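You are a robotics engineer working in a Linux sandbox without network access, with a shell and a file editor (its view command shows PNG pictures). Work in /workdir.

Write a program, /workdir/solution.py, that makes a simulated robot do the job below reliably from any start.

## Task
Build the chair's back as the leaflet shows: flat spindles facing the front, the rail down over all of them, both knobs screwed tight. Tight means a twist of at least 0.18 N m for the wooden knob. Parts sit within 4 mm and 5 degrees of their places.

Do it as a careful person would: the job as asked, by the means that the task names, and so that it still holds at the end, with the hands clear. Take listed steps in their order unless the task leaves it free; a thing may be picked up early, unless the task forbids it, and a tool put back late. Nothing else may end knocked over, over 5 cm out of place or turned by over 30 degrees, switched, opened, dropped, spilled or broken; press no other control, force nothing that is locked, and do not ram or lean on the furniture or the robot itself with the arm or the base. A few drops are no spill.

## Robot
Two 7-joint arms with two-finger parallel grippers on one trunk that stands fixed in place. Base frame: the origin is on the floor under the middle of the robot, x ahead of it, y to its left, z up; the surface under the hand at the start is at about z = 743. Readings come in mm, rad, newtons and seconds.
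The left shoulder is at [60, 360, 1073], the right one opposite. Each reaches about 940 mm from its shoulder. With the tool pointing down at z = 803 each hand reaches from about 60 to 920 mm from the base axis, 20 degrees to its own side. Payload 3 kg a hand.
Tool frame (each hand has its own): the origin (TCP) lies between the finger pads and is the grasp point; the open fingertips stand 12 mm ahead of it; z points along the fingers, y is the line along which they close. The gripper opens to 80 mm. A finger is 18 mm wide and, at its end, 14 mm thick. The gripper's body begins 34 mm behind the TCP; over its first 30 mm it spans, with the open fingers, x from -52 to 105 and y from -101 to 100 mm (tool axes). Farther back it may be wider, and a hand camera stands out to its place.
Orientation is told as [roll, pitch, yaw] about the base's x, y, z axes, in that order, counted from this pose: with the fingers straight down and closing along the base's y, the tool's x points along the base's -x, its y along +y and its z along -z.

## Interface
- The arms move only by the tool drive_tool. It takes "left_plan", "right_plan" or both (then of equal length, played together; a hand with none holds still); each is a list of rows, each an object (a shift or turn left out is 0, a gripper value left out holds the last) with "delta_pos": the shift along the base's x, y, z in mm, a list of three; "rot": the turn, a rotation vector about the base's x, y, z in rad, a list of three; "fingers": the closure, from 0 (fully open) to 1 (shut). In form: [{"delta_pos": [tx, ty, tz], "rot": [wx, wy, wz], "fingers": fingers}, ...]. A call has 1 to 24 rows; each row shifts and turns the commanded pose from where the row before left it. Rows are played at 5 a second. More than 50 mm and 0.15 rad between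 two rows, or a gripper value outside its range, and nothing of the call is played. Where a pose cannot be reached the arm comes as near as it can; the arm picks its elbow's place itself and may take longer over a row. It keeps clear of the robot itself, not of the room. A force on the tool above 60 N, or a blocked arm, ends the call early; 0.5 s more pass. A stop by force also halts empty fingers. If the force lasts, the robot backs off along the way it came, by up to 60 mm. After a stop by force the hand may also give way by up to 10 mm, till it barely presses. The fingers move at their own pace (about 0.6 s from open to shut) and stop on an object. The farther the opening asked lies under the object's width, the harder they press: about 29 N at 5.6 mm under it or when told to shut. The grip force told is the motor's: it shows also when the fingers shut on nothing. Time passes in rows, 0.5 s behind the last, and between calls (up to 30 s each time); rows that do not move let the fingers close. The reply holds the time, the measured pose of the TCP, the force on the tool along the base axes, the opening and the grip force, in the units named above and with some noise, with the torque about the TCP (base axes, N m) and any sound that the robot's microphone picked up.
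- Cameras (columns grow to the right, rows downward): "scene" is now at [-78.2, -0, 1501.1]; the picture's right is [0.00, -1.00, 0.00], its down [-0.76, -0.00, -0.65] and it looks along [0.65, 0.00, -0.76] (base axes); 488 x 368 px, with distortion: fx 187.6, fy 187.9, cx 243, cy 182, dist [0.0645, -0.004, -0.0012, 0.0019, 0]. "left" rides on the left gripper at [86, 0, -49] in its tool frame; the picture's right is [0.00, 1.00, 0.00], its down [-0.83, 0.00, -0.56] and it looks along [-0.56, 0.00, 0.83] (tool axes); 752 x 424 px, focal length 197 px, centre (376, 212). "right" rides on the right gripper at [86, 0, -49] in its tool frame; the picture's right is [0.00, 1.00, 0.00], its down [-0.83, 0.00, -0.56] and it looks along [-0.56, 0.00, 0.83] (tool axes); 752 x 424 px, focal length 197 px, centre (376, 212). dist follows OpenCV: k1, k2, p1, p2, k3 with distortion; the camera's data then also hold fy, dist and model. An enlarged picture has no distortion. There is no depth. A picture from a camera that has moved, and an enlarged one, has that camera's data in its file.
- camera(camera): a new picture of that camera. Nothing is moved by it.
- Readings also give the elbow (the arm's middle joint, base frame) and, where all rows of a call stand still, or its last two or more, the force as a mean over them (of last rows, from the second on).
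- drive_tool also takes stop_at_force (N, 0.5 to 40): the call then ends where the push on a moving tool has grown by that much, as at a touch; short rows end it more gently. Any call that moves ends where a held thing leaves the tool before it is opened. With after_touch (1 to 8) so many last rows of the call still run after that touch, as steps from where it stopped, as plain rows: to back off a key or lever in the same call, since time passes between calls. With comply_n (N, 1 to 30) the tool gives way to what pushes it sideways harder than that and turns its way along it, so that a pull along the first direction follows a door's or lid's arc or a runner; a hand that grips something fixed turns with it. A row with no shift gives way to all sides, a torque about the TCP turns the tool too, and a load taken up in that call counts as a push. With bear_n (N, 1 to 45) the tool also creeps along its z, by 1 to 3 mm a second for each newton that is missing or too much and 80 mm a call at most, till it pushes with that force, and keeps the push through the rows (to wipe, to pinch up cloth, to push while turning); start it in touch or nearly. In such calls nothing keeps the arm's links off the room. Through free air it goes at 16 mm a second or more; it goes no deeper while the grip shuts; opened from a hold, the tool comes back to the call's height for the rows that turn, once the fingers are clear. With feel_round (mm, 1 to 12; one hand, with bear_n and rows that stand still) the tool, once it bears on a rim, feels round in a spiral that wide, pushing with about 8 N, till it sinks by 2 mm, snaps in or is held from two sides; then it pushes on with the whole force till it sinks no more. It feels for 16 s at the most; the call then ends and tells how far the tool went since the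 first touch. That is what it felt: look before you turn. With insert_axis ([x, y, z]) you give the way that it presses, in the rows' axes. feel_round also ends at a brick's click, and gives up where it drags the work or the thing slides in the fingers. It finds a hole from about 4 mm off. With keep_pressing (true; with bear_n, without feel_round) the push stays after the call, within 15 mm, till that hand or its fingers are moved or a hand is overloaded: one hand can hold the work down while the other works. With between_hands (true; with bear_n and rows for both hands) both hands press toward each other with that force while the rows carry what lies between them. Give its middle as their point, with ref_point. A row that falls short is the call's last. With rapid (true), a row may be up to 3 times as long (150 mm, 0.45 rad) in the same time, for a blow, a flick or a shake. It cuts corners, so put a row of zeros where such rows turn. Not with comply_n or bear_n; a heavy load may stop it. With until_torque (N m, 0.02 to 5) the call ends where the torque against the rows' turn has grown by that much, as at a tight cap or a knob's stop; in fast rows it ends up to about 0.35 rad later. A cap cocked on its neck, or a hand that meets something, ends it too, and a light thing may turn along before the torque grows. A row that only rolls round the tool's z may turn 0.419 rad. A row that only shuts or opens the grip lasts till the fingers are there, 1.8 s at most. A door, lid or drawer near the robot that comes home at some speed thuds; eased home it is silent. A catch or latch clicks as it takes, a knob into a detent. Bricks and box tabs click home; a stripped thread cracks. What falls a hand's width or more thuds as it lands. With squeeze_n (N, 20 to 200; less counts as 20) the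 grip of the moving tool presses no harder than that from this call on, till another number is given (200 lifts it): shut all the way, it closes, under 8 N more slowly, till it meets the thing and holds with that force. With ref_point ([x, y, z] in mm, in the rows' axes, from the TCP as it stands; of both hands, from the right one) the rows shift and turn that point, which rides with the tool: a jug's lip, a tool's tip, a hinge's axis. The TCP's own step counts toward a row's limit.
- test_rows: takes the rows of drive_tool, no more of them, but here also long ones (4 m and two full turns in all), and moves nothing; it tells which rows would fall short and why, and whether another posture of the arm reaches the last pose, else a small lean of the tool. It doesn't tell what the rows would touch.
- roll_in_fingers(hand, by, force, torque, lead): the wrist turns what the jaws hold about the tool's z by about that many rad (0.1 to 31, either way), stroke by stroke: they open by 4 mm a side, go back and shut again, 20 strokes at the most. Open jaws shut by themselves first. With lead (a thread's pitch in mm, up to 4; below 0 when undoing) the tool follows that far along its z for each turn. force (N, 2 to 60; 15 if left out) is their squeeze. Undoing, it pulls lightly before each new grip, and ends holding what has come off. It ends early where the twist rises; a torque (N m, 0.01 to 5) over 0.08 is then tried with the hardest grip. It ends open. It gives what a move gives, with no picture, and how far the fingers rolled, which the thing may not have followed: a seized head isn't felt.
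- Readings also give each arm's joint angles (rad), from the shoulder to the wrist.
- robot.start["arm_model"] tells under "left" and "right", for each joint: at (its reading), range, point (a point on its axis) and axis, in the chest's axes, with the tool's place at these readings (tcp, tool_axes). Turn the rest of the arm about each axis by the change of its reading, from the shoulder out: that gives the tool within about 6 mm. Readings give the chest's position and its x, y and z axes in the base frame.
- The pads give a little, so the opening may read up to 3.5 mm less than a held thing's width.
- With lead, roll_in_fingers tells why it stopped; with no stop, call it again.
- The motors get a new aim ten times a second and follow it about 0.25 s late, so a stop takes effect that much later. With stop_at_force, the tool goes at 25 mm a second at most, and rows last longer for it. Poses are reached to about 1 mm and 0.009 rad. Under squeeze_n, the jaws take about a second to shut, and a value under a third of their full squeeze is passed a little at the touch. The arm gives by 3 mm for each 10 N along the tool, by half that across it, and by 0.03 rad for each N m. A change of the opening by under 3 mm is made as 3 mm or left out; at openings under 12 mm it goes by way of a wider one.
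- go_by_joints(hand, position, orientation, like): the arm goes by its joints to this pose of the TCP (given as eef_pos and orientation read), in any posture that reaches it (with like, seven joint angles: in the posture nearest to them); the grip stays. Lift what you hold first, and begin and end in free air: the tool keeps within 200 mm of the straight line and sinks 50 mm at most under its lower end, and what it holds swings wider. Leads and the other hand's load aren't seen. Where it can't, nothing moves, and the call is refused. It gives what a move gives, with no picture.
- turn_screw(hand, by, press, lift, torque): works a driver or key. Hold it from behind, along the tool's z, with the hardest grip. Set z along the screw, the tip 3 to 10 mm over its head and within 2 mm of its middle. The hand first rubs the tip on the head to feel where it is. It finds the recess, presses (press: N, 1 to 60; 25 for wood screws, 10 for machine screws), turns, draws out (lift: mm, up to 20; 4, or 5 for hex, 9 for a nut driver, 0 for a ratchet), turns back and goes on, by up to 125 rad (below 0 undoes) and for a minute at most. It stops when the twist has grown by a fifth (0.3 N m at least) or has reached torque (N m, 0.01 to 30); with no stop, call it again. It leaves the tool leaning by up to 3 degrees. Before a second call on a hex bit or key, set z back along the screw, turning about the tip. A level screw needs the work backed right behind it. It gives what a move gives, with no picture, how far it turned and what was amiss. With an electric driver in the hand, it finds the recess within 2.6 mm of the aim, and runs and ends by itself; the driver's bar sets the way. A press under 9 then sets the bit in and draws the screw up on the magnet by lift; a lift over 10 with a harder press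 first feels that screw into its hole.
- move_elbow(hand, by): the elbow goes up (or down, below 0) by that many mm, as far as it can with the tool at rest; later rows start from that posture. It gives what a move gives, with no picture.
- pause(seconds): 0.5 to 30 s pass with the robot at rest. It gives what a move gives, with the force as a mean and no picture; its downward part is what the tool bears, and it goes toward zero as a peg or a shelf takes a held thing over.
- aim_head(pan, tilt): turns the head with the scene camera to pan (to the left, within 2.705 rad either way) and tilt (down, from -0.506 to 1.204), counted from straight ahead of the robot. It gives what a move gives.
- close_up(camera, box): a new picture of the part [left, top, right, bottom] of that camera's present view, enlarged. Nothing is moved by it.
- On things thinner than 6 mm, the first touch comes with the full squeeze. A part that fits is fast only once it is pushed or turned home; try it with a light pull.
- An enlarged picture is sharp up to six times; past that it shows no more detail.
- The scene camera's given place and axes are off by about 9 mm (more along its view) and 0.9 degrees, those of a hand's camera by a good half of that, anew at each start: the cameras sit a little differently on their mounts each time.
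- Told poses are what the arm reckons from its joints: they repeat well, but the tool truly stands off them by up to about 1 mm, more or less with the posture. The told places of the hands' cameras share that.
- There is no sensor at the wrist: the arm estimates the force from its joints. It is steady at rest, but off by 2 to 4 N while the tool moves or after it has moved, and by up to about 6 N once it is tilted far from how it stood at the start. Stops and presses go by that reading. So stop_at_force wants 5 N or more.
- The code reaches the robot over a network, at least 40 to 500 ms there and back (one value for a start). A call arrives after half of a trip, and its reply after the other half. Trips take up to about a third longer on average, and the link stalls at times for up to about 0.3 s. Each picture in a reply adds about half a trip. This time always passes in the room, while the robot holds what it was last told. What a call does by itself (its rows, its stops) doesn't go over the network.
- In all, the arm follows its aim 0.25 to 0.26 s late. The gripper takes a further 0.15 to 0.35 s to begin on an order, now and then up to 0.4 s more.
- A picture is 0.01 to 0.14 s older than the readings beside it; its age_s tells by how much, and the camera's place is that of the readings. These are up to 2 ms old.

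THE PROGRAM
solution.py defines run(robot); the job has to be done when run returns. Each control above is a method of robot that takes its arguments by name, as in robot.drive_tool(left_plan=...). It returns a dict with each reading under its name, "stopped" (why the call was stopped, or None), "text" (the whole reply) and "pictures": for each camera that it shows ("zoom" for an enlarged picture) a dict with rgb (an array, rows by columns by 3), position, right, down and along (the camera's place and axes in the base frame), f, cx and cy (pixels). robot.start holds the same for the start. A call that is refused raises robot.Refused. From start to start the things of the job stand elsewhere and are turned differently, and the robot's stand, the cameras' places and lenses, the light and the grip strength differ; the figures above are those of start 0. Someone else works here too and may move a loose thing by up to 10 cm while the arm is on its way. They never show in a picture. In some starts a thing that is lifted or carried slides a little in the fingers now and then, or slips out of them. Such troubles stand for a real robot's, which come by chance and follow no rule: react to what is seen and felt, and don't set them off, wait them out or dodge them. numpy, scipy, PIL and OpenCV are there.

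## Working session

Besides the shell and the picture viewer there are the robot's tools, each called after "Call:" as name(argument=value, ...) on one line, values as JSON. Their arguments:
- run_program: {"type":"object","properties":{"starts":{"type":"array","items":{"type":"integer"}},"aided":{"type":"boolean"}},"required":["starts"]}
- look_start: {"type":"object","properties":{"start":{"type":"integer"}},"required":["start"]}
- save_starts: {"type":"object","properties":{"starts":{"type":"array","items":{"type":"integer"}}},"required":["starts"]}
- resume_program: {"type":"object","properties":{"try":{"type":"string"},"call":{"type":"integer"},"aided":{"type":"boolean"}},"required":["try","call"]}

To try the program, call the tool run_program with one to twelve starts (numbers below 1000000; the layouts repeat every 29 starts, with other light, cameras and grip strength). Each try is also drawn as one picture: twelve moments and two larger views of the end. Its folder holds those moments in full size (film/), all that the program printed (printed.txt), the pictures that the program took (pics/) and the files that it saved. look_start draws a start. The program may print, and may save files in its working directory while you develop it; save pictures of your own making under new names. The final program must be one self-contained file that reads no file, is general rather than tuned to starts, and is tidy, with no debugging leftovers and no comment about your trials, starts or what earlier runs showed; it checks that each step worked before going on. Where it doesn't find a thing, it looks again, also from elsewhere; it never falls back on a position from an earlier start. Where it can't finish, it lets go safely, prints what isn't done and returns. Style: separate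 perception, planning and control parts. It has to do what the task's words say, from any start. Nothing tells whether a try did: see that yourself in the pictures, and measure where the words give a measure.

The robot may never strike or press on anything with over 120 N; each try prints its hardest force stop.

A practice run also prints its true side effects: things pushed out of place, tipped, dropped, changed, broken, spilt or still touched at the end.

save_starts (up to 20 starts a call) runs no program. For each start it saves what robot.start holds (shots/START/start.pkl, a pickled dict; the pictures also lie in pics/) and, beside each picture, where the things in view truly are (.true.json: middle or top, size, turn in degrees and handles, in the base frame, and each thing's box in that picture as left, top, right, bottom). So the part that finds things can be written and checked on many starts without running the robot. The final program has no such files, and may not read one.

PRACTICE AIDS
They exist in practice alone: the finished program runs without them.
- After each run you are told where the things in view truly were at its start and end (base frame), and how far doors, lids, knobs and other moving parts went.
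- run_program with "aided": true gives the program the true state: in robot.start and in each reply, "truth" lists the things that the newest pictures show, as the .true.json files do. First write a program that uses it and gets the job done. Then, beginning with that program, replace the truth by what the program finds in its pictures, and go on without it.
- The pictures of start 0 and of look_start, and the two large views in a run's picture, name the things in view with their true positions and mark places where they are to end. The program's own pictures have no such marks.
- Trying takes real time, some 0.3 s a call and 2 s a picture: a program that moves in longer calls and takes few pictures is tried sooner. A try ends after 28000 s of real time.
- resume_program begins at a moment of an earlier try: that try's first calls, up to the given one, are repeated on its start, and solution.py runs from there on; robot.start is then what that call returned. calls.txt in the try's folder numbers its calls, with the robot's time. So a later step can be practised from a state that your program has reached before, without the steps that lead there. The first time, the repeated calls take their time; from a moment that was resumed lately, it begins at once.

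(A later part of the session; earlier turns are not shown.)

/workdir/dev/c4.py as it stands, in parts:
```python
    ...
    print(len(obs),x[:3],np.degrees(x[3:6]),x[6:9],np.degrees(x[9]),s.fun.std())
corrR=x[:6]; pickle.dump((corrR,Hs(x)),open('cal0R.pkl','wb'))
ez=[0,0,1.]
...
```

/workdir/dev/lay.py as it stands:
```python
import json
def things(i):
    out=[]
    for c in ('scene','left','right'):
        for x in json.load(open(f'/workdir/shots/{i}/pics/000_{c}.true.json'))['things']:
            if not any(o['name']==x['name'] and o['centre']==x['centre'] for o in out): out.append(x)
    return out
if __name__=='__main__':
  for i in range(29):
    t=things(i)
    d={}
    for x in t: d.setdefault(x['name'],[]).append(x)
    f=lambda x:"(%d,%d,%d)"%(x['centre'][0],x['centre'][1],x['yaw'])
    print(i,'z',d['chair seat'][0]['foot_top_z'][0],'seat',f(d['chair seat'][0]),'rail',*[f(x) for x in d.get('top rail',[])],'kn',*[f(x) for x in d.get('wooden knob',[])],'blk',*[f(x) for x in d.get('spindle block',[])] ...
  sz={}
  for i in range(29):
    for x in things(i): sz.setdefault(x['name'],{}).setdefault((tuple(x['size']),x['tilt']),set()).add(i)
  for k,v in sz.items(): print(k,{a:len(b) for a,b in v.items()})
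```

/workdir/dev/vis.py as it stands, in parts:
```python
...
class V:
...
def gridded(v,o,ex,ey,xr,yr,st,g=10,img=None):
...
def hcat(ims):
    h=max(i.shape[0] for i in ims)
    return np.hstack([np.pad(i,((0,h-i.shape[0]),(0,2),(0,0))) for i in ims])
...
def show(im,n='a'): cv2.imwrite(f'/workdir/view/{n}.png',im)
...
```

View /workdir/view/a.png

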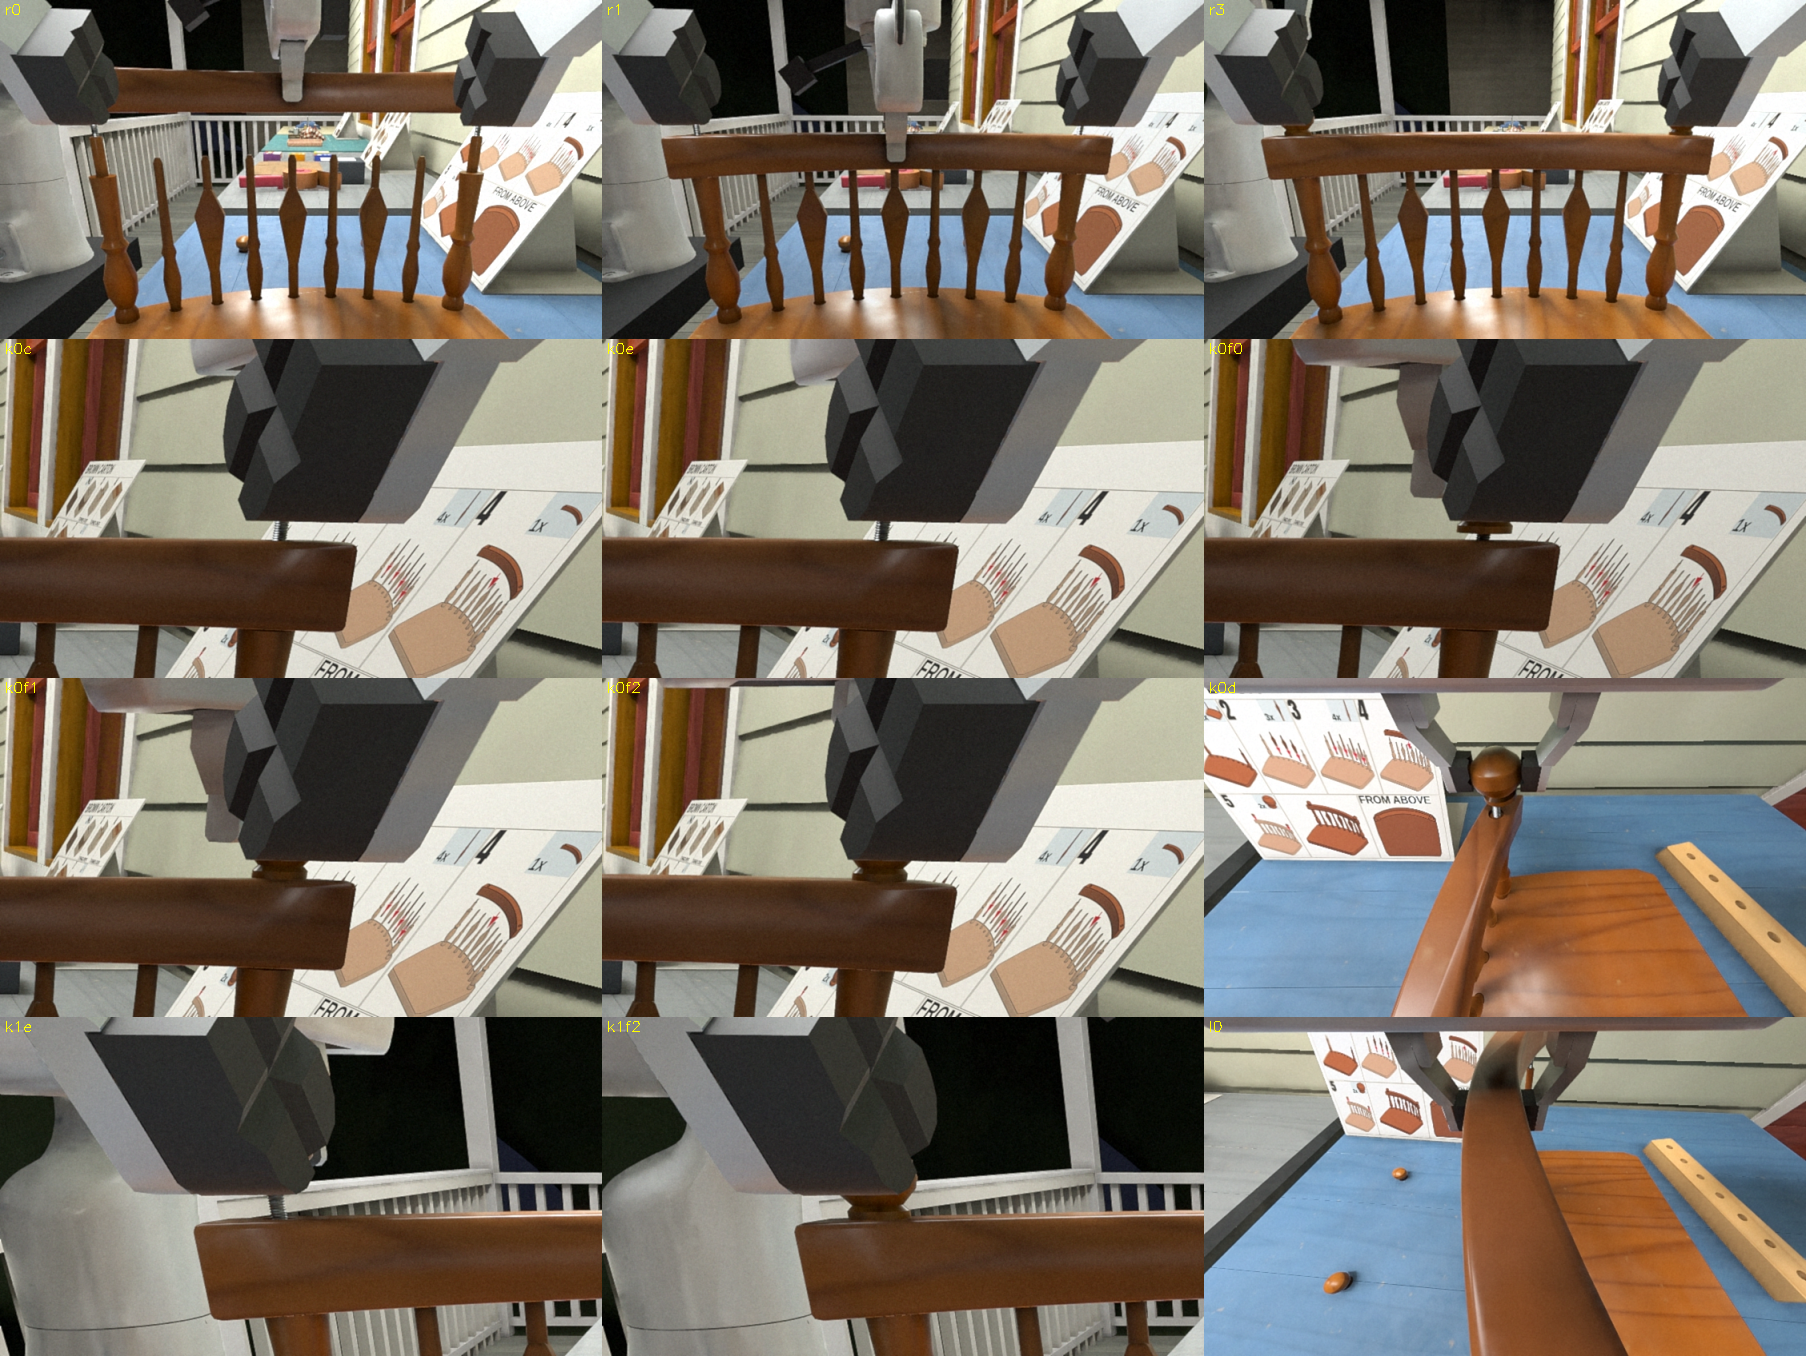

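Call:
save_starts(starts=[29,30,31,32,33,34,35,36,37,38,48,65,94,1007,5009,70019])

```text
shots/29: start.pkl, pics/000_scene.true.json, pics/000_right.true.json, pics/000_left.true.json
shots/30: start.pkl, pics/000_scene.true.json, pics/000_right.true.json, pics/000_left.true.json
shots/31: start.pkl, pics/000_scene.true.json, pics/000_right.true.json, pics/000_left.true.json
shots/32: start.pkl, pics/000_scene.true.json, pics/000_right.true.json, pics/000_left.true.json
shots/33: start.pkl, pics/000_scene.true.json, pics/000_right.true.json, pics/000_left.true.json
shots/34: start.pkl, pics/000_scene.true.json, pics/000_right.true.json, pics/000_left.true.json
shots/35: start.pkl, pics/000_scene.true.json, pics/000_right.true.json, pics/000_left.true.json
shots/36: start.pkl, pics/000_scene.true.json, pics/000_right.true.json, pics/000_left.true.json
shots/37: start.pkl, pics/000_scene.true.json, pics/000_right.true.json, pics/000_left.true.json
shots/38: start.pkl, pics/000_scene.true.json, pics/000_right.true.json, pics/000_left.true.json
shots/48: start.pkl, pics/000_scene.true.json, pics/000_right.true.json, pics/000_left.true.json
shots/65: start.pkl, pics/000_scene.true.json, pics/000_right.true.json, pics/000_left.true.json
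shots/94: start.pkl, pics/000_scene.true.json, pics/000_right.true.json, pics/000_left.true.json
shots/1007: start.pkl, pics/000_scene.true.json, pics/000_right.true.json, pics/000_left.true.json
shots/5009: start.pkl, pics/000_scene.true.json, pics/000_right.true.json, pics/000_left.true.json
shots/70019: start.pkl, pics/000_scene.true.json, pics/000_right.true.json, pics/000_left.true.json
```

```bash
cd /workdir/dev && cat > c5.py <<'E'
from vis import *
from lay import things
for i in [29, 30, 31, 32, 33, 34, 35, 36, 37, 38, 48, 65, 94, 1007, 5009, 70019]:
    a,b=things(i),things(i%29)
    d=[]
    for x in a:
        c=[y for y in b if y['name']==x['name']]
        if not c: continue
        y=min(c,key=lambda y:np.linalg.norm(np.subtract(y['centre'],x['centre'])))
        d.append(np.r_[np.subtract(x['centre'],y['centre']),x['yaw']-y['yaw'],x['tilt']-y['tilt']])
    print(i,np.min(d,0),np.max(d,0))
print([(i,x) for i in range(29) for x in things(i) if x['tilt']==85])
corrR,H=pickle.load(open('cal0R.pkl','rb'))
ims=[]
for n in ('k0f0','k0f1','k0f2','k1f0','k1f1','k1f2'):
    v=V(f'/workdir/runs/008_start0/{n}.pkl',corrR)
    P=np.array([667,123,777.]) if n[1]=='0' else np.array([312,91,777.])
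    ims.append(gridded(v,P,[1,0,0],[0,0,1],(-20,20),(175,205),0.14,5))
show(hcat(ims))
E
python3 c5.py
```

```text
29 [ 0. -1.  0.  0.  0.] [1. 0. 0. 0. 0.]
30 [0. 0. 0. 0. 0.] [0. 0. 0. 0. 0.]
31 [-57.   0.   0. -22.   0.] [ 0. 16.  0.  0.  0.]
32 [-1.  0.  0.  0.  0.] [0. 1. 0. 1. 0.]
33 [-1.  0.  0.  0.  0.] [1. 0. 0. 0. 0.]
34 [ 0. -1.  0.  0.  0.] [0. 0. 0. 0. 0.]
35 [0. 0. 0. 0. 0.] [1. 0. 0. 0. 0.]
36 [ 0. -9.  0.  0.  0.] [14.  0.  0.  1.  0.]
37 [-1. -1.  0.  0.  0.] [0. 0. 0. 1. 0.]
38 [ 0. -1.  0. -1.  0.] [0. 0. 0. 0. 0.]
48 [-1.  0.  0.  0.  0.] [0. 1. 0. 0. 0.]
65 [ 0. -1.  0.  0.  0.] [12.  0.  0.  3.  0.]
94 [ 0.  0.  0. -1.  0.] [10.  1.  0.  0.  0.]
1007 [0. 0. 0. 0. 0.] [0. 0. 0. 0. 0.]
5009 [ 0. -1.  0.  0.  0.] [0. 0. 0. 0. 0.]
70019 [-1.  0.  0.  0.  0.] [0. 0. 0. 1. 0.]
[(24, {'name': 'flat spindle', 'centre': [577.0, -510.0, 751.0], 'size': [32.0, 12.0, 189.0], 'yaw': 56.0, 'tilt': 85, 'foot_top_z': [727.0, 774.0], 'box': [309, 144, 355, 157]})]
```

View /workdir/view/a.png

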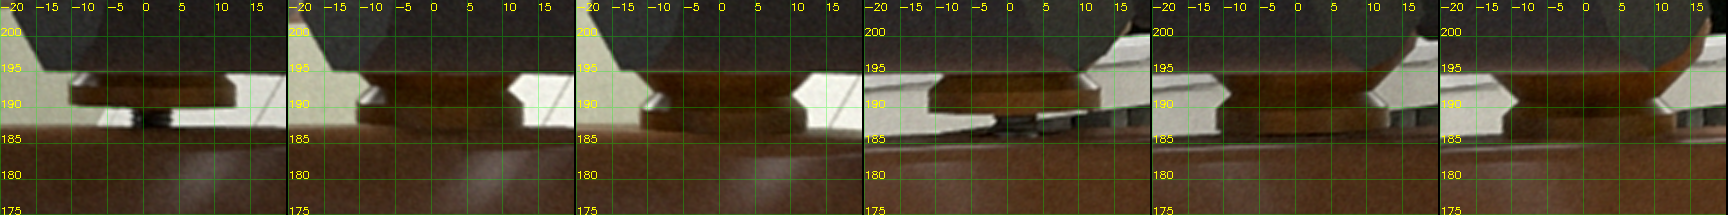

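```bash
mkdir -p /workdir/src && cd /workdir/src && cat > a_geometry.py <<'E'
"""Builds the back of a chair: three flat and four round spindles, the top rail and two knobs.

The file has five parts: geometry and the shapes of the things, perception, planning,
control, and the job itself. Lengths are in mm, angles in rad, poses are 4 x 4 matrices.
"""
import itertools
from dataclasses import dataclass, field

import cv2
import numpy as np
from scipy import ndimage
from scipy.optimize import least_squares
from scipy.spatial.transform import Rotation

# ======================================================================================
# Geometry
# ======================================================================================

EX, EY, EZ = np.eye(3)
HANDS = ("left", "right")
SIDE = {"left": 1.0, "right": -1.0}
OTHER = {"left": "right", "right": "left"}


def skew(v):
    return np.array([[0.0, -v[2], v[1]], [v[2], 0.0, -v[0]], [-v[1], v[0], 0.0]])


def unit(v):
    v = np.asarray(v, float)
    return v / np.maximum(np.linalg.norm(v, axis=-1, keepdims=True), 1e-9)


def wrap(angle, period=2 * np.pi):
    return (angle + period / 2) % period - period / 2


def shift(*offset):
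    """A pure translation, given as one vector or as three numbers."""
    pose = np.eye(4)
    pose[:3, 3] = np.ravel(offset)
    return pose


def turn(rotvec):
    """A pure rotation, given as a rotation vector."""
    pose = np.eye(4)
    pose[:3, :3] = cv2.Rodrigues(np.array(rotvec, float))[0]
    return pose


def rotvec_of(pose):
    return Rotation.from_matrix(pose[:3, :3]).as_rotvec()


def inverse(pose):
    out = np.eye(4)
    out[:3, :3] = pose[:3, :3].T
    out[:3, 3] = -pose[:3, 3] @ pose[:3, :3]
    return out


def carry(pose, points):
    """Takes points from the frame of a pose into the frame that the pose is given in."""
    return np.asarray(points, float) @ pose[:3, :3].T + pose[:3, 3]


def bearing(v):
    return float(np.arctan2(v[1], v[0]))


def swing_to(axis):
    """The shortest rotation vector that takes z to the given direction."""
    across = np.array([-axis[1], axis[0], 0.0])
    if np.linalg.norm(across) < 1e-9:
        return np.pi * EX * (axis[2] < 0)
    return unit(across) * np.arctan2(np.linalg.norm(across), axis[2])


def yaw_and_lean(pose):
    """Splits a rotation into turn(yaw * z) @ turn(lean), with lean about a level axis."""
    lean = -swing_to(pose[2, :3])
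    return bearing((pose @ turn(-lean))[:3, 0]), lean


def tilt_of(pose):
    return float(np.arccos(np.clip(pose[2, 2], -1, 1)))


def upright(position, yaw=0.0):
    return shift(position) @ turn(yaw * EZ)


def gap_between(a, b):
    """The distance and the angle between two poses."""
    return float(np.linalg.norm(a[:3, 3] - b[:3, 3])), float(np.linalg.norm(rotvec_of(inverse(a) @ b)))


def corners(low, high):
    return np.array(list(itertools.product(*zip(low, high))), float)


def ring(radius, height=0.0, count=24):
    angle = np.linspace(0, 2 * np.pi, count, endpoint=False)
    return np.c_[radius * np.cos(angle), radius * np.sin(angle), np.full(count, float(height))]


FINGERS_DOWN = turn(np.pi * EY)


E
cat > /workdir/src/d1_kin.py <<'E'
# ======================================================================================
# Planning
# ======================================================================================


class Kinematics:
    """The chain of one arm: where its links are, and which joint angles follow a path."""

    LIMIT_MARGIN = 0.07
    STRETCH_MARGIN = 5.0

    def __init__(self, model, chest):
        self.rest = np.array(model["at"], float)
        self.low, self.high = np.array(model["range"], float).T
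        self.points = carry(chest, model["point"])
        self.axes = unit(np.array(model["axis"], float) @ chest[:3, :3].T)
        self.tool = shift(carry(chest, model["tcp"]))
        self.tool[:3, :3] = chest[:3, :3] @ Rotation.from_matrix(np.array(model["tool_axes"]).T).as_matrix()
        self.shoulder = self.points[0]
        self.span = np.linalg.norm(np.diff(self.points[[0, 3, 4]], axis=0), axis=1).sum()

    def forward(self, joints):
        """The pose of the tool, and a point on and the direction of each joint's axis."""
        rotation, origin = np.eye(3), np.zeros(3)
        points, axes = np.empty((7, 3)), np.empty((7, 3))
        for i, change in enumerate(joints - self.rest):
            points[i], axes[i] = rotation @ self.points[i] + origin, rotation @ self.axes[i]
            rotation = rotation @ cv2.Rodrigues(self.axes[i] * change)[0]
            origin = points[i] - rotation @ self.points[i]
        pose = shift(origin)
        pose[:3, :3] = rotation
        return pose @ self.tool, points, axes

    def solve(self, pose, joints):
        """Joint angles for a pose near the given ones, with the elbow up; None if out of reach."""
        low, high = self.low + self.LIMIT_MARGIN, self.high - self.LIMIT_MARGIN
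        for attempt in range(14):
            tool, points, axes = self.forward(joints)
            error = np.r_[(pose[:3, 3] - tool[:3, 3]) / 400, cv2.Rodrigues(pose[:3, :3] @ tool[:3, :3].T)[0].ravel()]
            if np.abs(error).max() < 1e-3:
                stretched = np.linalg.norm(points[4] - points[0]) > self.span - self.STRETCH_MARGIN
                return None if stretched else joints
            jacobian = np.vstack([np.cross(axes, tool[:3, 3] - points).T / 400, axes.T])
            solver = jacobian.T @ np.linalg.inv(jacobian @ jacobian.T + 1e-3 * np.eye(6))
            ease = 0.5 * (np.clip(joints, low + 0.2, high - 0.2) - joints)
            ease[2] -= 0.1 * joints[2] * (attempt < 2)
            step = solver @ error + (ease - solver @ (jacobian @ ease)) * (attempt < 8)
            joints = np.clip(joints + step / max(1.0, np.abs(step).max() / 0.4), low, high)
        return None

    def follow(self, poses, joints):
        """Joint angles for each pose of a path; None if the arm cannot follow it."""
        postures = []
        for pose in poses:
            joints = self.solve(pose, joints)
            if joints is None:
                return None
            postures.append(joints)
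        return postures

    def balls(self, joints):
        """Balls (x, y, z, radius) that cover the forearm and the wrist."""
        tool, points, axes = self.forward(joints)
        elbow, wrist, back = points[3], points[4], -tool[:3, 2]
        forearm = axes[4] * np.sign(axes[4] @ (elbow - wrist))
        balls = [(*elbow, 85), (*(tool[:3, 3] + 150 * back), 50), (*(tool[:3, 3] + 225 * back), 62)]
        balls += [(*(wrist + reach * forearm), 62) for reach in (0, 60, 120, 180, 240, 300)]
        balls += [(*(wrist + reach * forearm + side * axes[5]), 48) for reach in (0, 70, 140) for side in (-70, 70)]
        return np.array(balls)


E
cd /workdir/dev && cat > c6.py <<'E'
exec(open('/workdir/src/a_geometry.py').read()); exec(open('/workdir/src/d1_kin.py').read())
import pickle,glob,time
np.set_printoptions(suppress=True,precision=2,linewidth=200)
s=pickle.load(open('/workdir/shots/0/start.pkl','rb'))
K={h:Kinematics(s['arm_model'][h],shift(s['chest position'])) for h in HANDS}
print(K['left'].span)
seen=set()
for f in sorted(glob.glob('/workdir/runs/00[4-6]*/*.pkl')):
    l=pickle.load(open(f,'rb'))['last']
    for h in HANDS:
        q=np.array(l[h+'_joint angles']); key=tuple(q.round(1))
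        if key in seen: continue
        seen.add(key)
        T=shift(l[h+'_eef_pos'])@turn(Rotation.from_euler('xyz',l[h+'_orientation']).as_rotvec())@FINGERS_DOWN
        y,le=yaw_and_lean(T@FINGERS_DOWN)
        if np.linalg.norm(le)<.35: continue
        k=K[h]; path=[shift(k.tool[:3,3]*(1-t)+t*T[:3,3])@turn(t*y*EZ)@turn(t*le)@FINGERS_DOWN for t in np.linspace(0,1,12)]
        t0=time.time(); r=k.follow(path,k.rest)
        print(h[0],np.round(gap_between(k.forward(q)[0],T),3),q,None if r is None else (r[-1]-q),round(time.time()-t0,3))
E
python3 c6.py
```

```text
719.3832374836734
l [0.75 0.  ] [-0.52  0.27  0.49  2.69  0.38 -0.26 -0.47] [ 0.14 -0.02 -0.21  0.02 -0.31  0.    0.27] 0.011
l [0.67 0.  ] [ 0.    0.02 -0.08  2.42  0.43  0.11 -0.49] [-0.01 -0.    0.01  0.   -0.01 -0.    0.01] 0.011
l [0.08 0.  ] [ 0.18 -0.09  0.31  2.19 -0.5   1.38 -0.9 ] [ 0.2   0.   -0.2  -0.   -0.02  0.01  0.01] 0.014
l [0.57 0.  ] [ 0.32  0.14  0.44  1.9  -0.48  1.56 -0.69] [ 0.25 -0.01 -0.26  0.    0.03 -0.01 -0.02] 0.012
r [0.66 0.  ] [ 1.8   1.06 -1.39  2.02  0.41  1.09  1.57] None 0.01
l [0.86 0.  ] [ 0.44  0.1   0.3   1.92 -0.46  1.57 -0.73] [ 0.12 -0.   -0.12  0.    0.01 -0.01 -0.01] 0.006
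l [0.89 0.  ] [ 0.38 -0.23  0.18  2.32 -0.41  1.02 -1.53] [ 0.06  0.   -0.06 -0.   -0.01  0.01  0.01] 0.006
l [0.53 0.  ] [ 0.27 -0.12  0.23  1.88 -0.16  1.74 -0.5 ] [ 0.12  0.   -0.11 -0.   -0.01  0.    0.01] 0.005
l [0.74 0.  ] [ 0.11 -0.28  0.19  2.44  0.68  0.94  1.47] [ 0.16  0.   -0.15  0.01 -0.05 -0.03  0.03] 0.007
l [1.04 0.  ] [-1.28 -0.44  1.83  2.47  0.65 -0.21  0.05] [ 1.59  0.46 -1.8  -0.16 -2.39  0.48  1.92] 0.006
r [0.22 0.  ] [ 0.78  0.81  0.41  0.84 -0.55  1.98 -0.55] [ 0.1  -0.03 -0.22  0.02  0.14 -0.04 -0.05] 0.006
r [0.52 0.  ] [ 0.48  0.41  0.56  1.54 -0.62  1.38 -1.22] [ 0.25 -0.04 -0.31  0.01  0.12 -0.05 -0.06] 0.006
r [1.31 0.  ] [0.56 0.41 0.27 1.5  0.29 1.36 1.24] [ 0.08 -0.01 -0.1  -0.    0.04  0.01 -0.02] 0.006
r [0.56 0.  ] [0.48 0.14 0.22 1.95 0.67 0.89 1.61] [ 0.07 -0.   -0.07 -0.    0.01  0.01 -0.01] 0.006
l [0.42 0.  ] [ 0.45  0.18  0.07  1.81  0.52  0.96 -1.31] [-0.09  0.    0.1   0.   -0.02 -0.01  0.01] 0.006
l [0.22 0.  ] [ 0.14 -0.36 -0.27  2.22  0.71  1.42 -0.24] [-0.13  0.01  0.11 -0.01  0.03  0.03 -0.02] 0.005
r [0.54 0.  ] [ 0.61  0.07  0.05  2.14  1.64  0.82 -2.12] [ 0.08 -0.   -0.08 -0.    0.    0.   -0.  ] 0.005
```

```bash
cd /workdir/src && cat > b_shapes.py <<'E'
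# ======================================================================================
# The shapes of the things
# ======================================================================================

SPINDLE_LENGTH, SPINDLE_DEPTH, TENON_WIDTH = 189.0, 24.0, 9.2
SEAT_THICKNESS, HOLE_RADIUS = 34.0, 7.0
SHOULDER_HEIGHT, STUD_HEIGHT = 150.0, 199.0
RAIL_HEIGHT, RAIL_WIDTH = 36.0, 26.0
KNOB_WAIST, KNOB_WIDTH, THREAD_PITCH = 15.0, 30.0, 1.0
BLOCK_HEIGHT, BLOCK_DEPTH = 35.0, 25.0


def back_curve(x):
    """Points of the bow that holes, posts and rail follow; x runs along it, y to the rear."""
    x = np.asarray(x, float)
    return np.stack([x, -41.0 * (x / 178.0) ** 2, 0 * x], -1)


HOLES = back_curve(44.0 * np.arange(-3, 4))
POSTS = back_curve([-178.0, 178.0])
HOLE_KINDS = ("round", "flat", "round", "flat", "round", "flat", "round")
BLOCK_SLOTS = np.outer(48.0 * np.arange(-3, 4), EX)
SEAT_MIDDLE = np.array([0.0, -155.0, 0.0])


@dataclass
class Shape:
    """Convex pieces and hole mouths for the cameras; rounded boxes and balls for collisions."""
    pieces: list
    boxes: list
    balls: np.ndarray = None
    mouths: list = field(default_factory=list)

    @property
    def points(self):
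        return np.vstack(self.pieces)


def turned(profile, at=(0.0, 0.0, 0.0)):
    """The convex pieces of a turned part, from its (height, radius) profile."""
    return [np.vstack([ring(r0, z0), ring(r1, z1)]) + at
            for (z0, r0), (z1, r1) in zip(profile, profile[1:]) if z1 > z0]


def box(low, high, radius=0.0, frame=np.eye(4)):
    low, high = np.array(low, float), np.array(high, float)
    return frame @ shift((low + high) / 2), (high - low) / 2 - radius, radius


def rod(radius, foot, top, at=(0.0, 0.0, 0.0)):
    return box((-radius, -radius, foot), (radius, radius, top), 0.8 * min(radius, (top - foot) / 2), shift(at))


def ball_grid(xs, ys, zs, radius):
    return np.array([(*centre, radius) for centre in itertools.product(xs, ys, zs)], float)


def round_spindle_shape():
    profile = [(0, 4.3), (2.5, 5.8), (25, 5.8), (45, 8.3), (60, 9.3), (85, 6.1), (92, 7.7), (100, 6.0),
               (183, 4.5), (189, 2.5)]
    heights = np.arange(5.0, 186, 7.5)
    balls = np.c_[0 * heights, 0 * heights, heights, np.interp(heights, *np.array(profile).T)]
    return Shape(turned(profile), [rod(9.3, 0, 100), rod(5.5, 100, 189)], balls)


def flat_spindle_shape():
    outline = [(5.8, 60), (16, 126), (6, 155)]
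    paddle = np.array([(side * x, y, z) for x, z in outline for side in (-1, 1) for y in (-5.3, 5.3)])
    pieces = turned([(0, 4.3), (2.5, 5.8), (62, 5.8)]) + [paddle] + turned([(154, 4.5), (183, 4.5), (189, 2.5)])
    balls = np.vstack([ball_grid([0], [0], np.arange(5.0, 186, 7.5), 5.5),
                       ball_grid([-10, 10], [0], [120, 128], 6), ball_grid([-5, 5], [0], [90, 105, 140], 6)])
    return Shape(pieces, [rod(5.8, 0, 189), box((-16, -6, 75), (16, 6, 150), 5)], balls)


def seat_shape():
    x = np.linspace(-188, 188, 25)
    flank = [(203, -42), (210, -130), (212, -200), (204, -298), (188, -328)]
    outline = np.vstack([back_curve(x)[:, :2] + (0, 29), flank, np.array(flank) * (-1, 1)])
    pieces = [np.vstack([np.c_[outline, np.full(len(outline), z)] for z in (-SEAT_THICKNESS + 1, -1.5)])]
    boxes = [box((-210, -329, -SEAT_THICKNESS), (210, -30, 0)), box((-170, -30, -SEAT_THICKNESS), (170, 5, 0)),
             box((-110, 0, -SEAT_THICKNESS), (110, 29, 0))]
    post = [(0, 13), (6, 13), (12, 10), (30, 15), (45, 16), (72, 9.5), (80, 13), (88, 9.3), (150, 12),
            (150, 5.5), (183.5, 5.5), (185, 4.3), (185, 2.8), (197, 2.8), (198.7, 2)]
    for at in POSTS:
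        pieces += turned(post, at)
        boxes += [rod(16, 0, 85, at), rod(12, 85, 150, at), rod(5.5, 150, STUD_HEIGHT, at)]
    return Shape(pieces, boxes, mouths=[(at, HOLE_RADIUS) for at in HOLES])


def rail_shape():
    section = [(0, y * side, z) for side in (-1, 1) for y, z in ((11.5, 0), (13, 1.5), (13, 34.5), (11.5, 36))]
    spine = back_curve(np.linspace(-199, 199, 21))
    pieces = [np.vstack([a + section, b + section]) for a, b in zip(spine, spine[1:])]
    boxes = [box((0, -13, 0), (np.linalg.norm(b - a), 13, RAIL_HEIGHT), 0, upright(a, bearing(b - a)))
             for a, b in zip(spine[::2], spine[2::2])]
    balls = np.vstack([np.c_[back_curve(np.linspace(-188, 188, 30)) + z * EZ, np.full(30, 13.0)] for z in (13, 23)])
    return Shape(pieces, boxes, balls, [(at + RAIL_HEIGHT * EZ, 5.8) for at in POSTS])


def knob_shape():
    profile = [(0, 11.2), (3, 11.2), (5.5, 9), (13, 15.4), (21, 14.4), (28, 5)]
    return Shape(turned(profile), [rod(15.5, 0, 28)], ball_grid([0], [0], [14], 15))


def block_shape():
    low, high = (-175, -30, -BLOCK_HEIGHT), (175, 30, 0)
    return Shape([corners(low, high)], [box(low, high)])


SHAPES = {"round": round_spindle_shape(), "flat": flat_spindle_shape(), "seat": seat_shape(),
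          "rail": rail_shape(), "knob": knob_shape(), "block": block_shape()}

PALM_BALLS = np.vstack([
    ball_grid([-8, 8], np.linspace(-86, 86, 15), [-50], 16),
    ball_grid([-15, 15], np.linspace(-86, 86, 11), [-68, -92], 17),
    [(92, 0, -61, 28), (55, 0, -86, 16), (-40, -10, -58, 16), (-40, 10, -58, 16), (10, -65, -135, 32)]])


def finger_balls(opening):
    """Balls that cover both fingers, in the tool's frame."""
    one = np.vstack([ball_grid([-6, 0, 6], [3, 11.5], [-2, 9], 3), ball_grid([-4, 4], [13], [-11], 6),
                     ball_grid([-4, 4], [17], [-20, -30], 7)]) + (0, opening / 2, 0, 0)
    return np.vstack([one, one * (1, -1, 1, 1)])


def hand_pieces(opening):
    """Convex pieces of the hand that can hide things from a camera, in the tool's frame."""
    out = opening / 2
    finger = [corners((-9.5, out, -6), (9.5, out + 15, 12.5)),
              np.vstack([corners((-10, out + 8, -6), (10, out + 15, -5)),
                         corners((-11, out + 10, -38), (11, out + 27, -19))])]
    return finger + [piece * (1, -1, 1) for piece in finger] + [corners((-30, -104, -110), (30, 104, -35))]


@dataclass(eq=False)
class Thing:
    """A thing on the table; its state is "loose", "in block", "held" or "fitted"."""
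    kind: str
    pose: np.ndarray
    state: str = "loose"
    place: int = None

    @property
    def shape(self):
        return SHAPES[self.kind]

    @property
    def points(self):
        return carry(self.pose, self.shape.points)

    @property
    def middle(self):
        local = self.shape.points
        return carry(self.pose, (local.min(0) + local.max(0)) / 2)

    def pieces(self):
        return [carry(self.pose, piece) for piece in self.shape.pieces]

    def boxes(self):
        return [(self.pose @ frame, half, radius) for frame, half, radius in self.shape.boxes]


E
cat > c1_view.py <<'E'
# ======================================================================================
# Perception
# ======================================================================================


class View:
    """A picture with the camera that took it. `mount` corrects the camera's told pose."""

    def __init__(self, told, focal, centre, rgb=None, mount=np.eye(4), blinds=()):
        self.told, self.focal, self.centre, self.rgb = told, focal, np.asarray(centre, float), rgb
        self.pose = told @ mount
        self.blinds = list(blinds)
        self._log = None

    @property
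    def eye(self):
        return self.pose[:3, 3]

    @property
    def log(self):
        """The picture's logarithm, in which contrasts do not depend on the light."""
        if self._log is None:
            self._log = np.log(self.rgb.astype(np.float32) + 14)
        return self._log

    def depth(self, points):
        return (np.asarray(points) - self.eye) @ self.pose[:3, 2]

    def project(self, points):
        local = (np.asarray(points, float) - self.eye) @ self.pose[:3, :3]
        return self.centre + self.focal * local[..., :2] / np.maximum(local[..., 2:], 5.0)

    def rays(self, pixels):
        flat = (np.asarray(pixels, float) - self.centre) / self.focal
        return np.concatenate([flat, np.ones_like(flat[..., :1])], -1) @ self.pose[:3, :3].T

    def on_level(self, pixels, height):
        rays = self.rays(pixels)
        return self.eye + rays * (height - self.eye[2]) / rays[..., 2:]

    def contains(self, pixels, border=2.0):
        size = np.array(self.rgb.shape[1::-1])
        return np.all((pixels >= border) & (pixels <= size - 1 - border), -1)

    def sample(self, image, points):
        return read_at(image, self.project(points))


def read_at(image, pixels):
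    pixels = pixels.astype(np.float32)
    return cv2.remap(image, pixels[..., 0], pixels[..., 1], cv2.INTER_LINEAR, borderMode=cv2.BORDER_REPLICATE)


def told_pose(picture):
    pose = shift(picture["position"])
    axes = np.stack([picture["right"], picture["down"], picture["along"]], 1)
    pose[:3, :3] = Rotation.from_matrix(axes).as_matrix()
    return pose


def stitch(pictures):
    """Joins enlarged pictures from one camera pose: the picture, its focal length and its centre."""
    focal = pictures[0]["f"]
    scales = [focal / picture["f"] for picture in pictures]
    centres = np.array([(picture["cx"] - 0.5, picture["cy"] - 0.5) for picture in pictures]) * np.c_[scales]
    if len(pictures) == 1:
        return pictures[0]["rgb"], focal, centres[0]
    centre = centres.max(0)
    size = tuple(int(n) for n in centre - centres.min(0) + pictures[0]["rgb"].shape[1::-1])
    total, weight = np.zeros((*size[::-1], 3), np.float32), np.zeros(size[::-1], np.float32)
    for picture, scale, own in zip(pictures, scales, centres):
        placing = np.c_[scale * np.eye(2), centre - own]
        tile = picture["rgb"].astype(np.float32)
        total += cv2.warpAffine(tile, placing, size)
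        weight += cv2.warpAffine(np.ones(tile.shape[:2], np.float32), placing, size)
    return np.rint(total / np.maximum(weight, 1e-3)[..., None]).astype(np.uint8), focal, centre


E
cat > d2_route.py <<'E'
class Obstacles:
    """Rounded boxes and the table, with the clearance that balls have from them."""

    def __init__(self, boxes, table):
        self.table = table
        self.centres = np.array([frame[:3, 3] for frame, _, _ in boxes]).reshape(-1, 3)
        self.axes = np.array([frame[:3, :3] for frame, _, _ in boxes]).reshape(-1, 3, 3)
        self.halves = np.array([half for _, half, _ in boxes]).reshape(-1, 3)
        self.radii = np.array([radius for _, _, radius in boxes])
        self.bounds = np.einsum("kij,kj->ki", np.abs(self.axes), self.halves) + self.radii[:, None]

    def clearance(self, balls, enough=40.0):
        centres, radii = balls[:, :3], balls[:, 3]
        least = min(enough, (centres[:, 2] - radii).min() - self.table)
        offsets = centres[:, None] - self.centres
        i, k = np.nonzero(np.all(np.abs(offsets) < self.bounds + (radii + enough)[:, None, None], -1))
        if len(i) == 0:
            return least
        beyond = np.abs(np.einsum("ni,nij->nj", offsets[i, k], self.axes[k])) - self.halves[k]
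        distance = np.linalg.norm(np.maximum(beyond, 0), axis=1) + np.minimum(beyond.max(1), 0)
        return min(least, (distance - radii[i] - self.radii[k]).min())


def moved_balls(pose, balls):
    return np.c_[carry(pose, balls[:, :3]), balls[:, 3]]


def tool_pose(position, yaw, pitch=0.0, roll=0.0):
    """The tool heading along `yaw`; a positive pitch swings the fingers forward from straight down."""
    return upright(position, yaw) @ turn([roll, -pitch, 0.0]) @ FINGERS_DOWN


def path_through(start, vias, goal, laps=0, step=44.0, swing=0.135):
    """Poses along straight legs, one for each row. The tool turns evenly on the longest leg."""
    (yaw0, lean0), (yaw1, lean1) = yaw_and_lean(start @ FINGERS_DOWN), yaw_and_lean(goal @ FINGERS_DOWN)
    yaw = wrap(yaw1 - yaw0) + 2 * np.pi * laps

    def attitude(share):
        return turn((yaw0 + share * yaw) * EZ) @ turn(lean0 + share * (lean1 - lean0)) @ FINGERS_DOWN

    rate = max(gap_between(attitude(t), attitude(t + 0.05))[1] / 0.05 for t in (0.0, 0.5, 0.95))
    stops = np.array([start[:3, 3], *vias, goal[:3, 3]])
    lengths = np.linalg.norm(np.diff(stops, axis=0), axis=1)
    turning = int(np.argmax(np.linalg.norm(np.diff(stops[:, :2], axis=0), axis=1)))
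    poses = []
    for leg, length in enumerate(lengths):
        count = int(np.ceil(max(length / step, rate / swing * (leg == turning), 1e-3)))
        for t in np.arange(1, count + 1) / count:
            share = t if leg == turning else float(leg > turning)
            poses.append(shift(stops[leg] + t * (stops[leg + 1] - stops[leg])) @ attitude(share))
        if leg < len(lengths) - 1:
            poses.append(poses[-1])
    return poses


class Router:
    """Finds poses and paths on which one arm, with what it holds, touches nothing."""

    MARGIN = 16.0

    def __init__(self, kinematics, obstacles, opening, load=None):
        self.kinematics, self.obstacles = kinematics, obstacles
        self.body = np.vstack([PALM_BALLS, finger_balls(opening)] + ([] if load is None else [load]))

    def hand_clearance(self, pose):
        return self.obstacles.clearance(moved_balls(pose, self.body))

    def arm_clearance(self, joints):
        return self.obstacles.clearance(self.kinematics.balls(joints))

    def postures(self, pose):
        """The postures in which the arm can stand at a pose, coming from its resting one."""
        chain = self.kinematics
        if np.linalg.norm(pose[:3, 3] - 207 * pose[:3, 2] - chain.shoulder) > chain.span + 88:
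            return []
        found = []
        for laps in self.laps(chain.tool, chain.rest, pose):
            joints = chain.follow(path_through(chain.tool, [], pose, laps, 200.0, 0.5), chain.rest)
            if joints is not None and self.arm_clearance(joints[-1]) > 0:
                found.append(joints[-1])
        return found

    def strain(self, pose):
        """How awkward a pose is for the arm: 0 at ease, about 1 at a limit, infinite out of reach."""
        return min((self.kinematics.strain(joints) for joints in self.postures(pose)), default=np.inf)

    def laps(self, start, joints, goal):
        """Whole turns to add to the shortest turn so that the last joint may stay in its range."""
        chain = self.kinematics
        yaw = wrap(yaw_and_lean(goal @ FINGERS_DOWN)[0] - yaw_and_lean(start @ FINGERS_DOWN)[0])
        sweep = wrap(bearing(goal[:3, 3] - chain.shoulder) - bearing(start[:3, 3] - chain.shoulder))
        middle, half = (chain.high[6] + chain.low[6]) / 2, (chain.high[6] - chain.low[6]) / 2
        off = {laps: abs(joints[6] + np.sign(chain.axes[6, 2]) * (yaw + 2 * np.pi * laps - sweep) - middle)
               for laps in (0, -1, 1)}
        return [laps for laps in sorted(off, key=off.get) if off[laps] < half + 0.3]

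    def is_free(self, start, poses):
        """Whether the hand keeps its distance on a path; near both ends it may be as close as it is there."""
        ends = [(pose, min(self.hand_clearance(pose), self.MARGIN) - 2.5) for pose in (start, poses[-1])]
        for i in sorted(range(len(poses)), key=lambda i: (i % 4, i)):
            margin = min(self.MARGIN, *(base + 0.15 * np.linalg.norm(poses[i][:3, 3] - end[:3, 3])
                                        for end, base in ends))
            if self.hand_clearance(poses[i]) < margin:
                return False
        return True

    def detours(self, position, other):
        """Via points near one end of a move: none, to the sides, and above it."""
        inward = unit((self.kinematics.shoulder - position) * (1, 1, 0))
        beyond = max(0.0, np.linalg.norm((self.kinematics.shoulder - position)[:2]) - 680)
        rises = sorted({40.0, 110.0, 220.0, 300.0, max(40.0, other[2] - position[2])})
        offsets = [rise * EZ for rise in rises] + list(ring(75.0, 12.0, 8))
        offsets += [rise * EZ + beyond * inward for rise in rises if beyond > 20]
        return [[]] + [[position + offset] for offset in offsets if position[2] + offset[2] < 1330]

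    def route(self, start, joints, goal):
        """The shortest free path that the arm can follow, as poses for rows; None if there is none."""
        if self.hand_clearance(goal) < -1 or not self.postures(goal):
            return None
        a, b = start[:3, 3], goal[:3, 3]
        ways = [first + last for first in self.detours(a, b) for last in self.detours(b, a)]
        ways.sort(key=lambda vias: np.linalg.norm(np.diff([a, *vias, b], axis=0), axis=1).sum() + 30 * len(vias))
        least = min(0.0, self.arm_clearance(joints) - 3)
        for laps in self.laps(start, joints, goal):
            for vias in ways:
                if not self.is_free(start, path_through(start, vias, goal, laps, 14.0, 0.09)):
                    continue
                poses = path_through(start, vias, goal, laps)
                postures = self.kinematics.follow(poses, joints)
                if postures is not None and min(map(self.arm_clearance, postures)) > least:
                    return poses
        return None


E
python3 - <<'E'
p='/workdir/src/d1_kin.py'; s=open(p).read()
s=s.replace('''    def balls(self, joints):''','''    def strain(self, joints):
        """0 for an easy posture, rising to about 1 at a joint's limit or at full stretch."""
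        points = self.forward(joints)[1]
        slack = np.minimum(joints - self.low, self.high - joints).min()
        stretch = np.linalg.norm(points[4] - points[0]) - self.span
        return max(0.0, 1 - slack / 0.6) + max(0.0, 1 + stretch / 40)

    def balls(self, joints):''')
open(p,'w').write(s)
E
cat > e1_rig.py <<'E'
# ======================================================================================
# Control
# ======================================================================================


class Trouble(Exception):
    """A step did not come out as planned; the job looks again and tries anew."""


class Arm:
    """What is known of one arm: its readings, the pose it was told, and what it holds."""

    def __init__(self, name, start):
        self.name = name
        chest = shift(start["chest position"])
        chest[:3, :3] = Rotation.from_matrix(np.array(start["chest axes"]).T).as_matrix()
        self.kinematics = Kinematics(start["arm_model"][name], chest)
        self.held, self.grip = None, None
        self.read(start)
        self.aim = self.pose

    def read(self, reply):
        attitude = Rotation.from_euler("xyz", reply[f"{self.name}_orientation"]).as_rotvec()
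        self.pose = shift(reply[f"{self.name}_eef_pos"]) @ turn(attitude) @ FINGERS_DOWN
        self.joints = np.array(reply[f"{self.name}_joint angles"], float)
        self.opening = reply[f"{self.name}_opening"]
        self.force = np.array(reply[f"{self.name}_wrist_force"], float)
        self.torque = np.array(reply[f"{self.name}_torque"], float)
        if self.held is not None:
            self.held.pose = self.pose @ self.grip

    @property
    def position(self):
        return self.pose[:3, 3]

    def balls(self):
        hand = np.array([(0, y, -65, 45) for y in (-65, 0, 65)] + [(0, 0, -12, 25 + self.opening / 2), (85, 0, -62, 35)])
        return np.vstack([self.kinematics.balls(self.joints), moved_balls(self.pose, hand)])


class Rig:
    """The robot's controls and cameras, in terms of poses and views."""

    MAX_ROWS, MAX_ZOOM = 24, 6.0

    def __init__(self, robot):
        self.robot = robot
        self.arms = {name: Arm(name, robot.start) for name in HANDS}
        self.lenses = robot.start["pictures"]
        self.seats = {name: inverse(self.arms[name].pose) @ told_pose(self.lenses[name]) for name in HANDS}
        self.mounts = {name: np.eye(4) for name in self.lenses}

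    def call(self, control, **arguments):
        try:
            reply = getattr(self.robot, control)(**arguments)
        except self.robot.Refused as refusal:
            raise Trouble(f"{control} was refused: {refusal}") from None
        for arm in self.arms.values():
            if f"{arm.name}_eef_pos" in reply:
                arm.read(reply)
        return reply

    def drive(self, paths, openings=None, **options):
        """Plays a list of tool poses for each arm in `paths`; gives why it stopped, or None."""
        count = max(len(poses) for poses in paths.values())
        for first in range(0, count, self.MAX_ROWS):
            plans, aims = {}, {}
            for arm, poses in paths.items():
                rows, aim = [], arm.aim
                for i in range(first, min(count, first + self.MAX_ROWS)):
                    pose = poses[min(i, len(poses) - 1)]
                    rows.append({"delta_pos": (pose[:3, 3] - aim[:3, 3]).tolist(),
                                 "rot": rotvec_of(pose @ inverse(aim)).tolist()})
                    aim = pose
                if openings and arm in openings:
                    rows[0]["fingers"] = float(np.clip(1 - openings[arm] / 80, 0, 1))
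                plans[f"{arm.name}_plan"], aims[arm] = rows, aim
            stopped = self.call("drive_tool", **plans, **options)["stopped"]
            for arm, aim in aims.items():
                distance, angle = gap_between(aim, arm.pose)
                yielded = stopped or "bear_n" in options or "comply_n" in options
                arm.aim = arm.pose if yielded or distance > 6 or angle > 0.05 else aim
            if stopped:
                return stopped
        return None

    def camera_at(self, name):
        lens = self.lenses[name]
        told = self.arms[name].pose @ self.seats[name] if name in HANDS else told_pose(lens)
        return View(told, lens["f"], (lens["cx"], lens["cy"]), lens["rgb"], self.mounts[name])

    def photograph(self, name, points, margin=10.0, tiles=1):
        """A view of the given points and `margin` mm around them, as sharp as so many pictures allow."""
        camera = self.camera_at(name)
        points = np.reshape(points, (-1, 3))
        pixels = camera.project(points)
        border = (1.3 * margin * camera.focal / np.maximum(camera.depth(points), 40.0))[:, None]
        return self.photograph_box(name, (pixels - border).min(0), (pixels + border).max(0), tiles)

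    def photograph_box(self, name, low, high, tiles):
        size = np.array(self.lenses[name]["rgb"].shape[1::-1], float)
        low = np.clip(low, 0, size - 1)
        high = np.clip(high, low + 1, size)

        def zoom_of(grid):
            return max(1.0, min(self.MAX_ZOOM, *(size / ((high - low) / grid + 2))))

        grids = [np.array(g) for g in itertools.product(range(1, tiles + 1), repeat=2) if g[0] * g[1] <= tiles]
        grid = max(grids, key=lambda g: zoom_of(g) * 0.9 ** g.prod())
        tile = np.minimum(np.ceil(size / zoom_of(grid)), size)
        span = np.minimum(np.maximum(high - low, tile), size)
        first = np.clip((low + high - span) / 2, 0, size - span)
        pictures = []
        for index in itertools.product(*map(range, grid)):
            corner = np.floor(first + np.array(index) * (span - tile) / np.maximum(grid - 1, 1))
            part = [int(n) for n in (*corner, *(corner + tile))]
            pictures.append(self.call("close_up", camera=name, box=part)["pictures"]["zoom"])
        rgb, focal, centre = stitch(pictures)
        return View(told_pose(pictures[-1]), focal, centre, rgb, self.mounts[name], self.blinds(name))

    def blinds(self, name):
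        """Convex pieces of the robot that may stand between a camera and what it looks at."""
        pieces = []
        for arm in self.arms.values():
            pieces += [carry(arm.pose, piece) for piece in hand_pieces(arm.opening)]
            if arm.name != name:
                star = unit(np.vstack([corners(-np.ones(3), np.ones(3)), np.eye(3), -np.eye(3)]))
                pieces += [ball[:3] + 1.1 * ball[3] * star for ball in arm.kinematics.balls(arm.joints)]
                pieces.append(carry(arm.pose, corners((30, -23, -95), (112, 23, -36))))
        return pieces


E
cat > /workdir/dev/e7.py <<'E'
import pickle,time
def save(name,v,**kw):
    pickle.dump(dict(told=v.told,focal=v.focal,centre=v.centre,jpg=cv2.imencode('.png',v.rgb)[1],blinds=v.blinds,**kw),open(name+'.pkl','wb'))
def run(robot):
    t0=time.time()
    rig=Rig(robot); L,R=rig.arms['left'],rig.arms['right']
    def go(goals,openings=None):
        paths={}
        for a,g in goals.items():
            r=Router(a.kinematics,Obstacles([box((100,-900,700),(1100,900,985))] if g[2,3]>1040 else [],743),80)
            p=r.route(a.aim,a.joints,g)
            if p is None: print('no route',a.name,g[:3,3].round()); continue
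            paths[a]=p
        if not paths: return False
        s=rig.drive(paths,openings)
        for a in paths:
            d=gap_between(a.pose,goals[a])
            if s or d[0]>2 or d[1]>.02 or abs(a.joints[2])>.8: print(a.name,s,np.round(d,3),a.joints)
        return True
    park={a:tool_pose([440,SIDE[a.name]*320,1250],0) for a in (L,R)}
    go(park)
    tr=[]
    for c in ('scene','left','right'):
        for x in robot.camera(camera=c)['truth']:
            if x not in tr: tr.append(x)
    pickle.dump(tr,open('truth.pkl','wb'))
    save('s_scene',rig.photograph('scene',corners((260,-640,743),(980,700,743)),0,2))
    for h in HANDS: save('s_'+h,rig.photograph_box(h,(100,0),(652,300),4))
    seat=[x for x in tr if x['name']=='chair seat'][0]
    S=upright(seat['centre'][:2]+[seat['foot_top_z'][0]+34],np.radians(seat['yaw']))@shift(0,149.5,0)
    T=S[:3,3]; H=carry(S,HOLES)
    for i,(dy,pitch,roll,z,back) in enumerate([(0,-0.25,0,1150,100),(1.0,0,0.0,1090,100),(0,0.5,0,1120,40),(-1.2,0,0,1090,0),(-0.4,0.1,0.5,1130,60),(0.3,0.1,-0.5,1130,140)]):
        goals={}
        for a in (L,R):
            s=SIDE[a.name]
            p=np.array([np.clip(T[0]-back,360,600),T[1]+s*200,z])
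            if s*p[1]<20: p[0]=min(p[0],480)
            az=bearing(T-p)
            az=-s*min(-s*az,1.6)
            goals[a]=tool_pose(p,az+s*dy,pitch,s*roll)
        go(goals)
        for h in HANDS: save(f'c_{h}{i}',rig.photograph(h,H,25,1))
    print('t',robot.pause(seconds=0.5)['clock'],time.time()-t0)
    go({a:tool_pose([480,SIDE[a.name]*300,1120],0) for a in (L,R)},{L:60,R:32})
    fl=[x for x in tr if x['name']=='flat spindle']; ro=[x for x in tr if x['name']=='round spindle']
    kn=[x for x in tr if x['name']=='wooden knob']; ra=[x for x in tr if x['name']=='top rail'][0]
    st=[x for x in fl if x['tilt']<20]; ly=[x for x in fl if x['tilt']>20]
    RP=upright(ra['centre'][:2]+[ra['foot_top_z'][0]],np.radians(ra['yaw']))@shift(0,27,0)
    left=[(tool_pose(RP[:3,3]+170*EZ,wrap(np.radians(ra['yaw']),np.pi)),carry(RP,SHAPES['rail'].points),'rail',4)]
    left+=[(tool_pose(np.array(k['centre'])+60*EZ,0,p),k['centre']+corners(-15*np.ones(3),15*np.ones(3)),'knob%d'%j,1) for j,(k,p) in enumerate(zip(kn,(0,0.4)))]
    right=[]
    for j,x in enumerate([ro[0],st[-1]]):
        c=np.array(x['centre']); right.append((tool_pose(c+135*EZ,np.radians(x['yaw'])+np.pi-0.8*(j==0)),[c-95*EZ,c+95*EZ],'sp%d'%j,2))
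    if ly:
        c=np.array(ly[0]['centre']); d=c-R.kinematics.shoulder; az=bearing(d); dist=np.linalg.norm(d[:2])
        right.append((tool_pose(c+270*EZ-max(0,dist-740)*unit(d*(1,1,0)),az),c+ring(100),'lying',4))
    else: right.append(right[-1])
    for l,r in zip(left,right):
        go({L:l[0],R:r[0]})
        save(l[2],rig.photograph('left',l[1],20,l[3]),tool=L.pose); save(r[2],rig.photograph('right',r[1],20,r[3]),tool=R.pose)
    print('t',robot.pause(seconds=0.5)['clock'],time.time()-t0,time.strftime('%H:%M:%S'))
E
cd /workdir; cat src/*.py dev/e7.py > solution.py; python3 -c "import solution"
```

```text
(no output)
```

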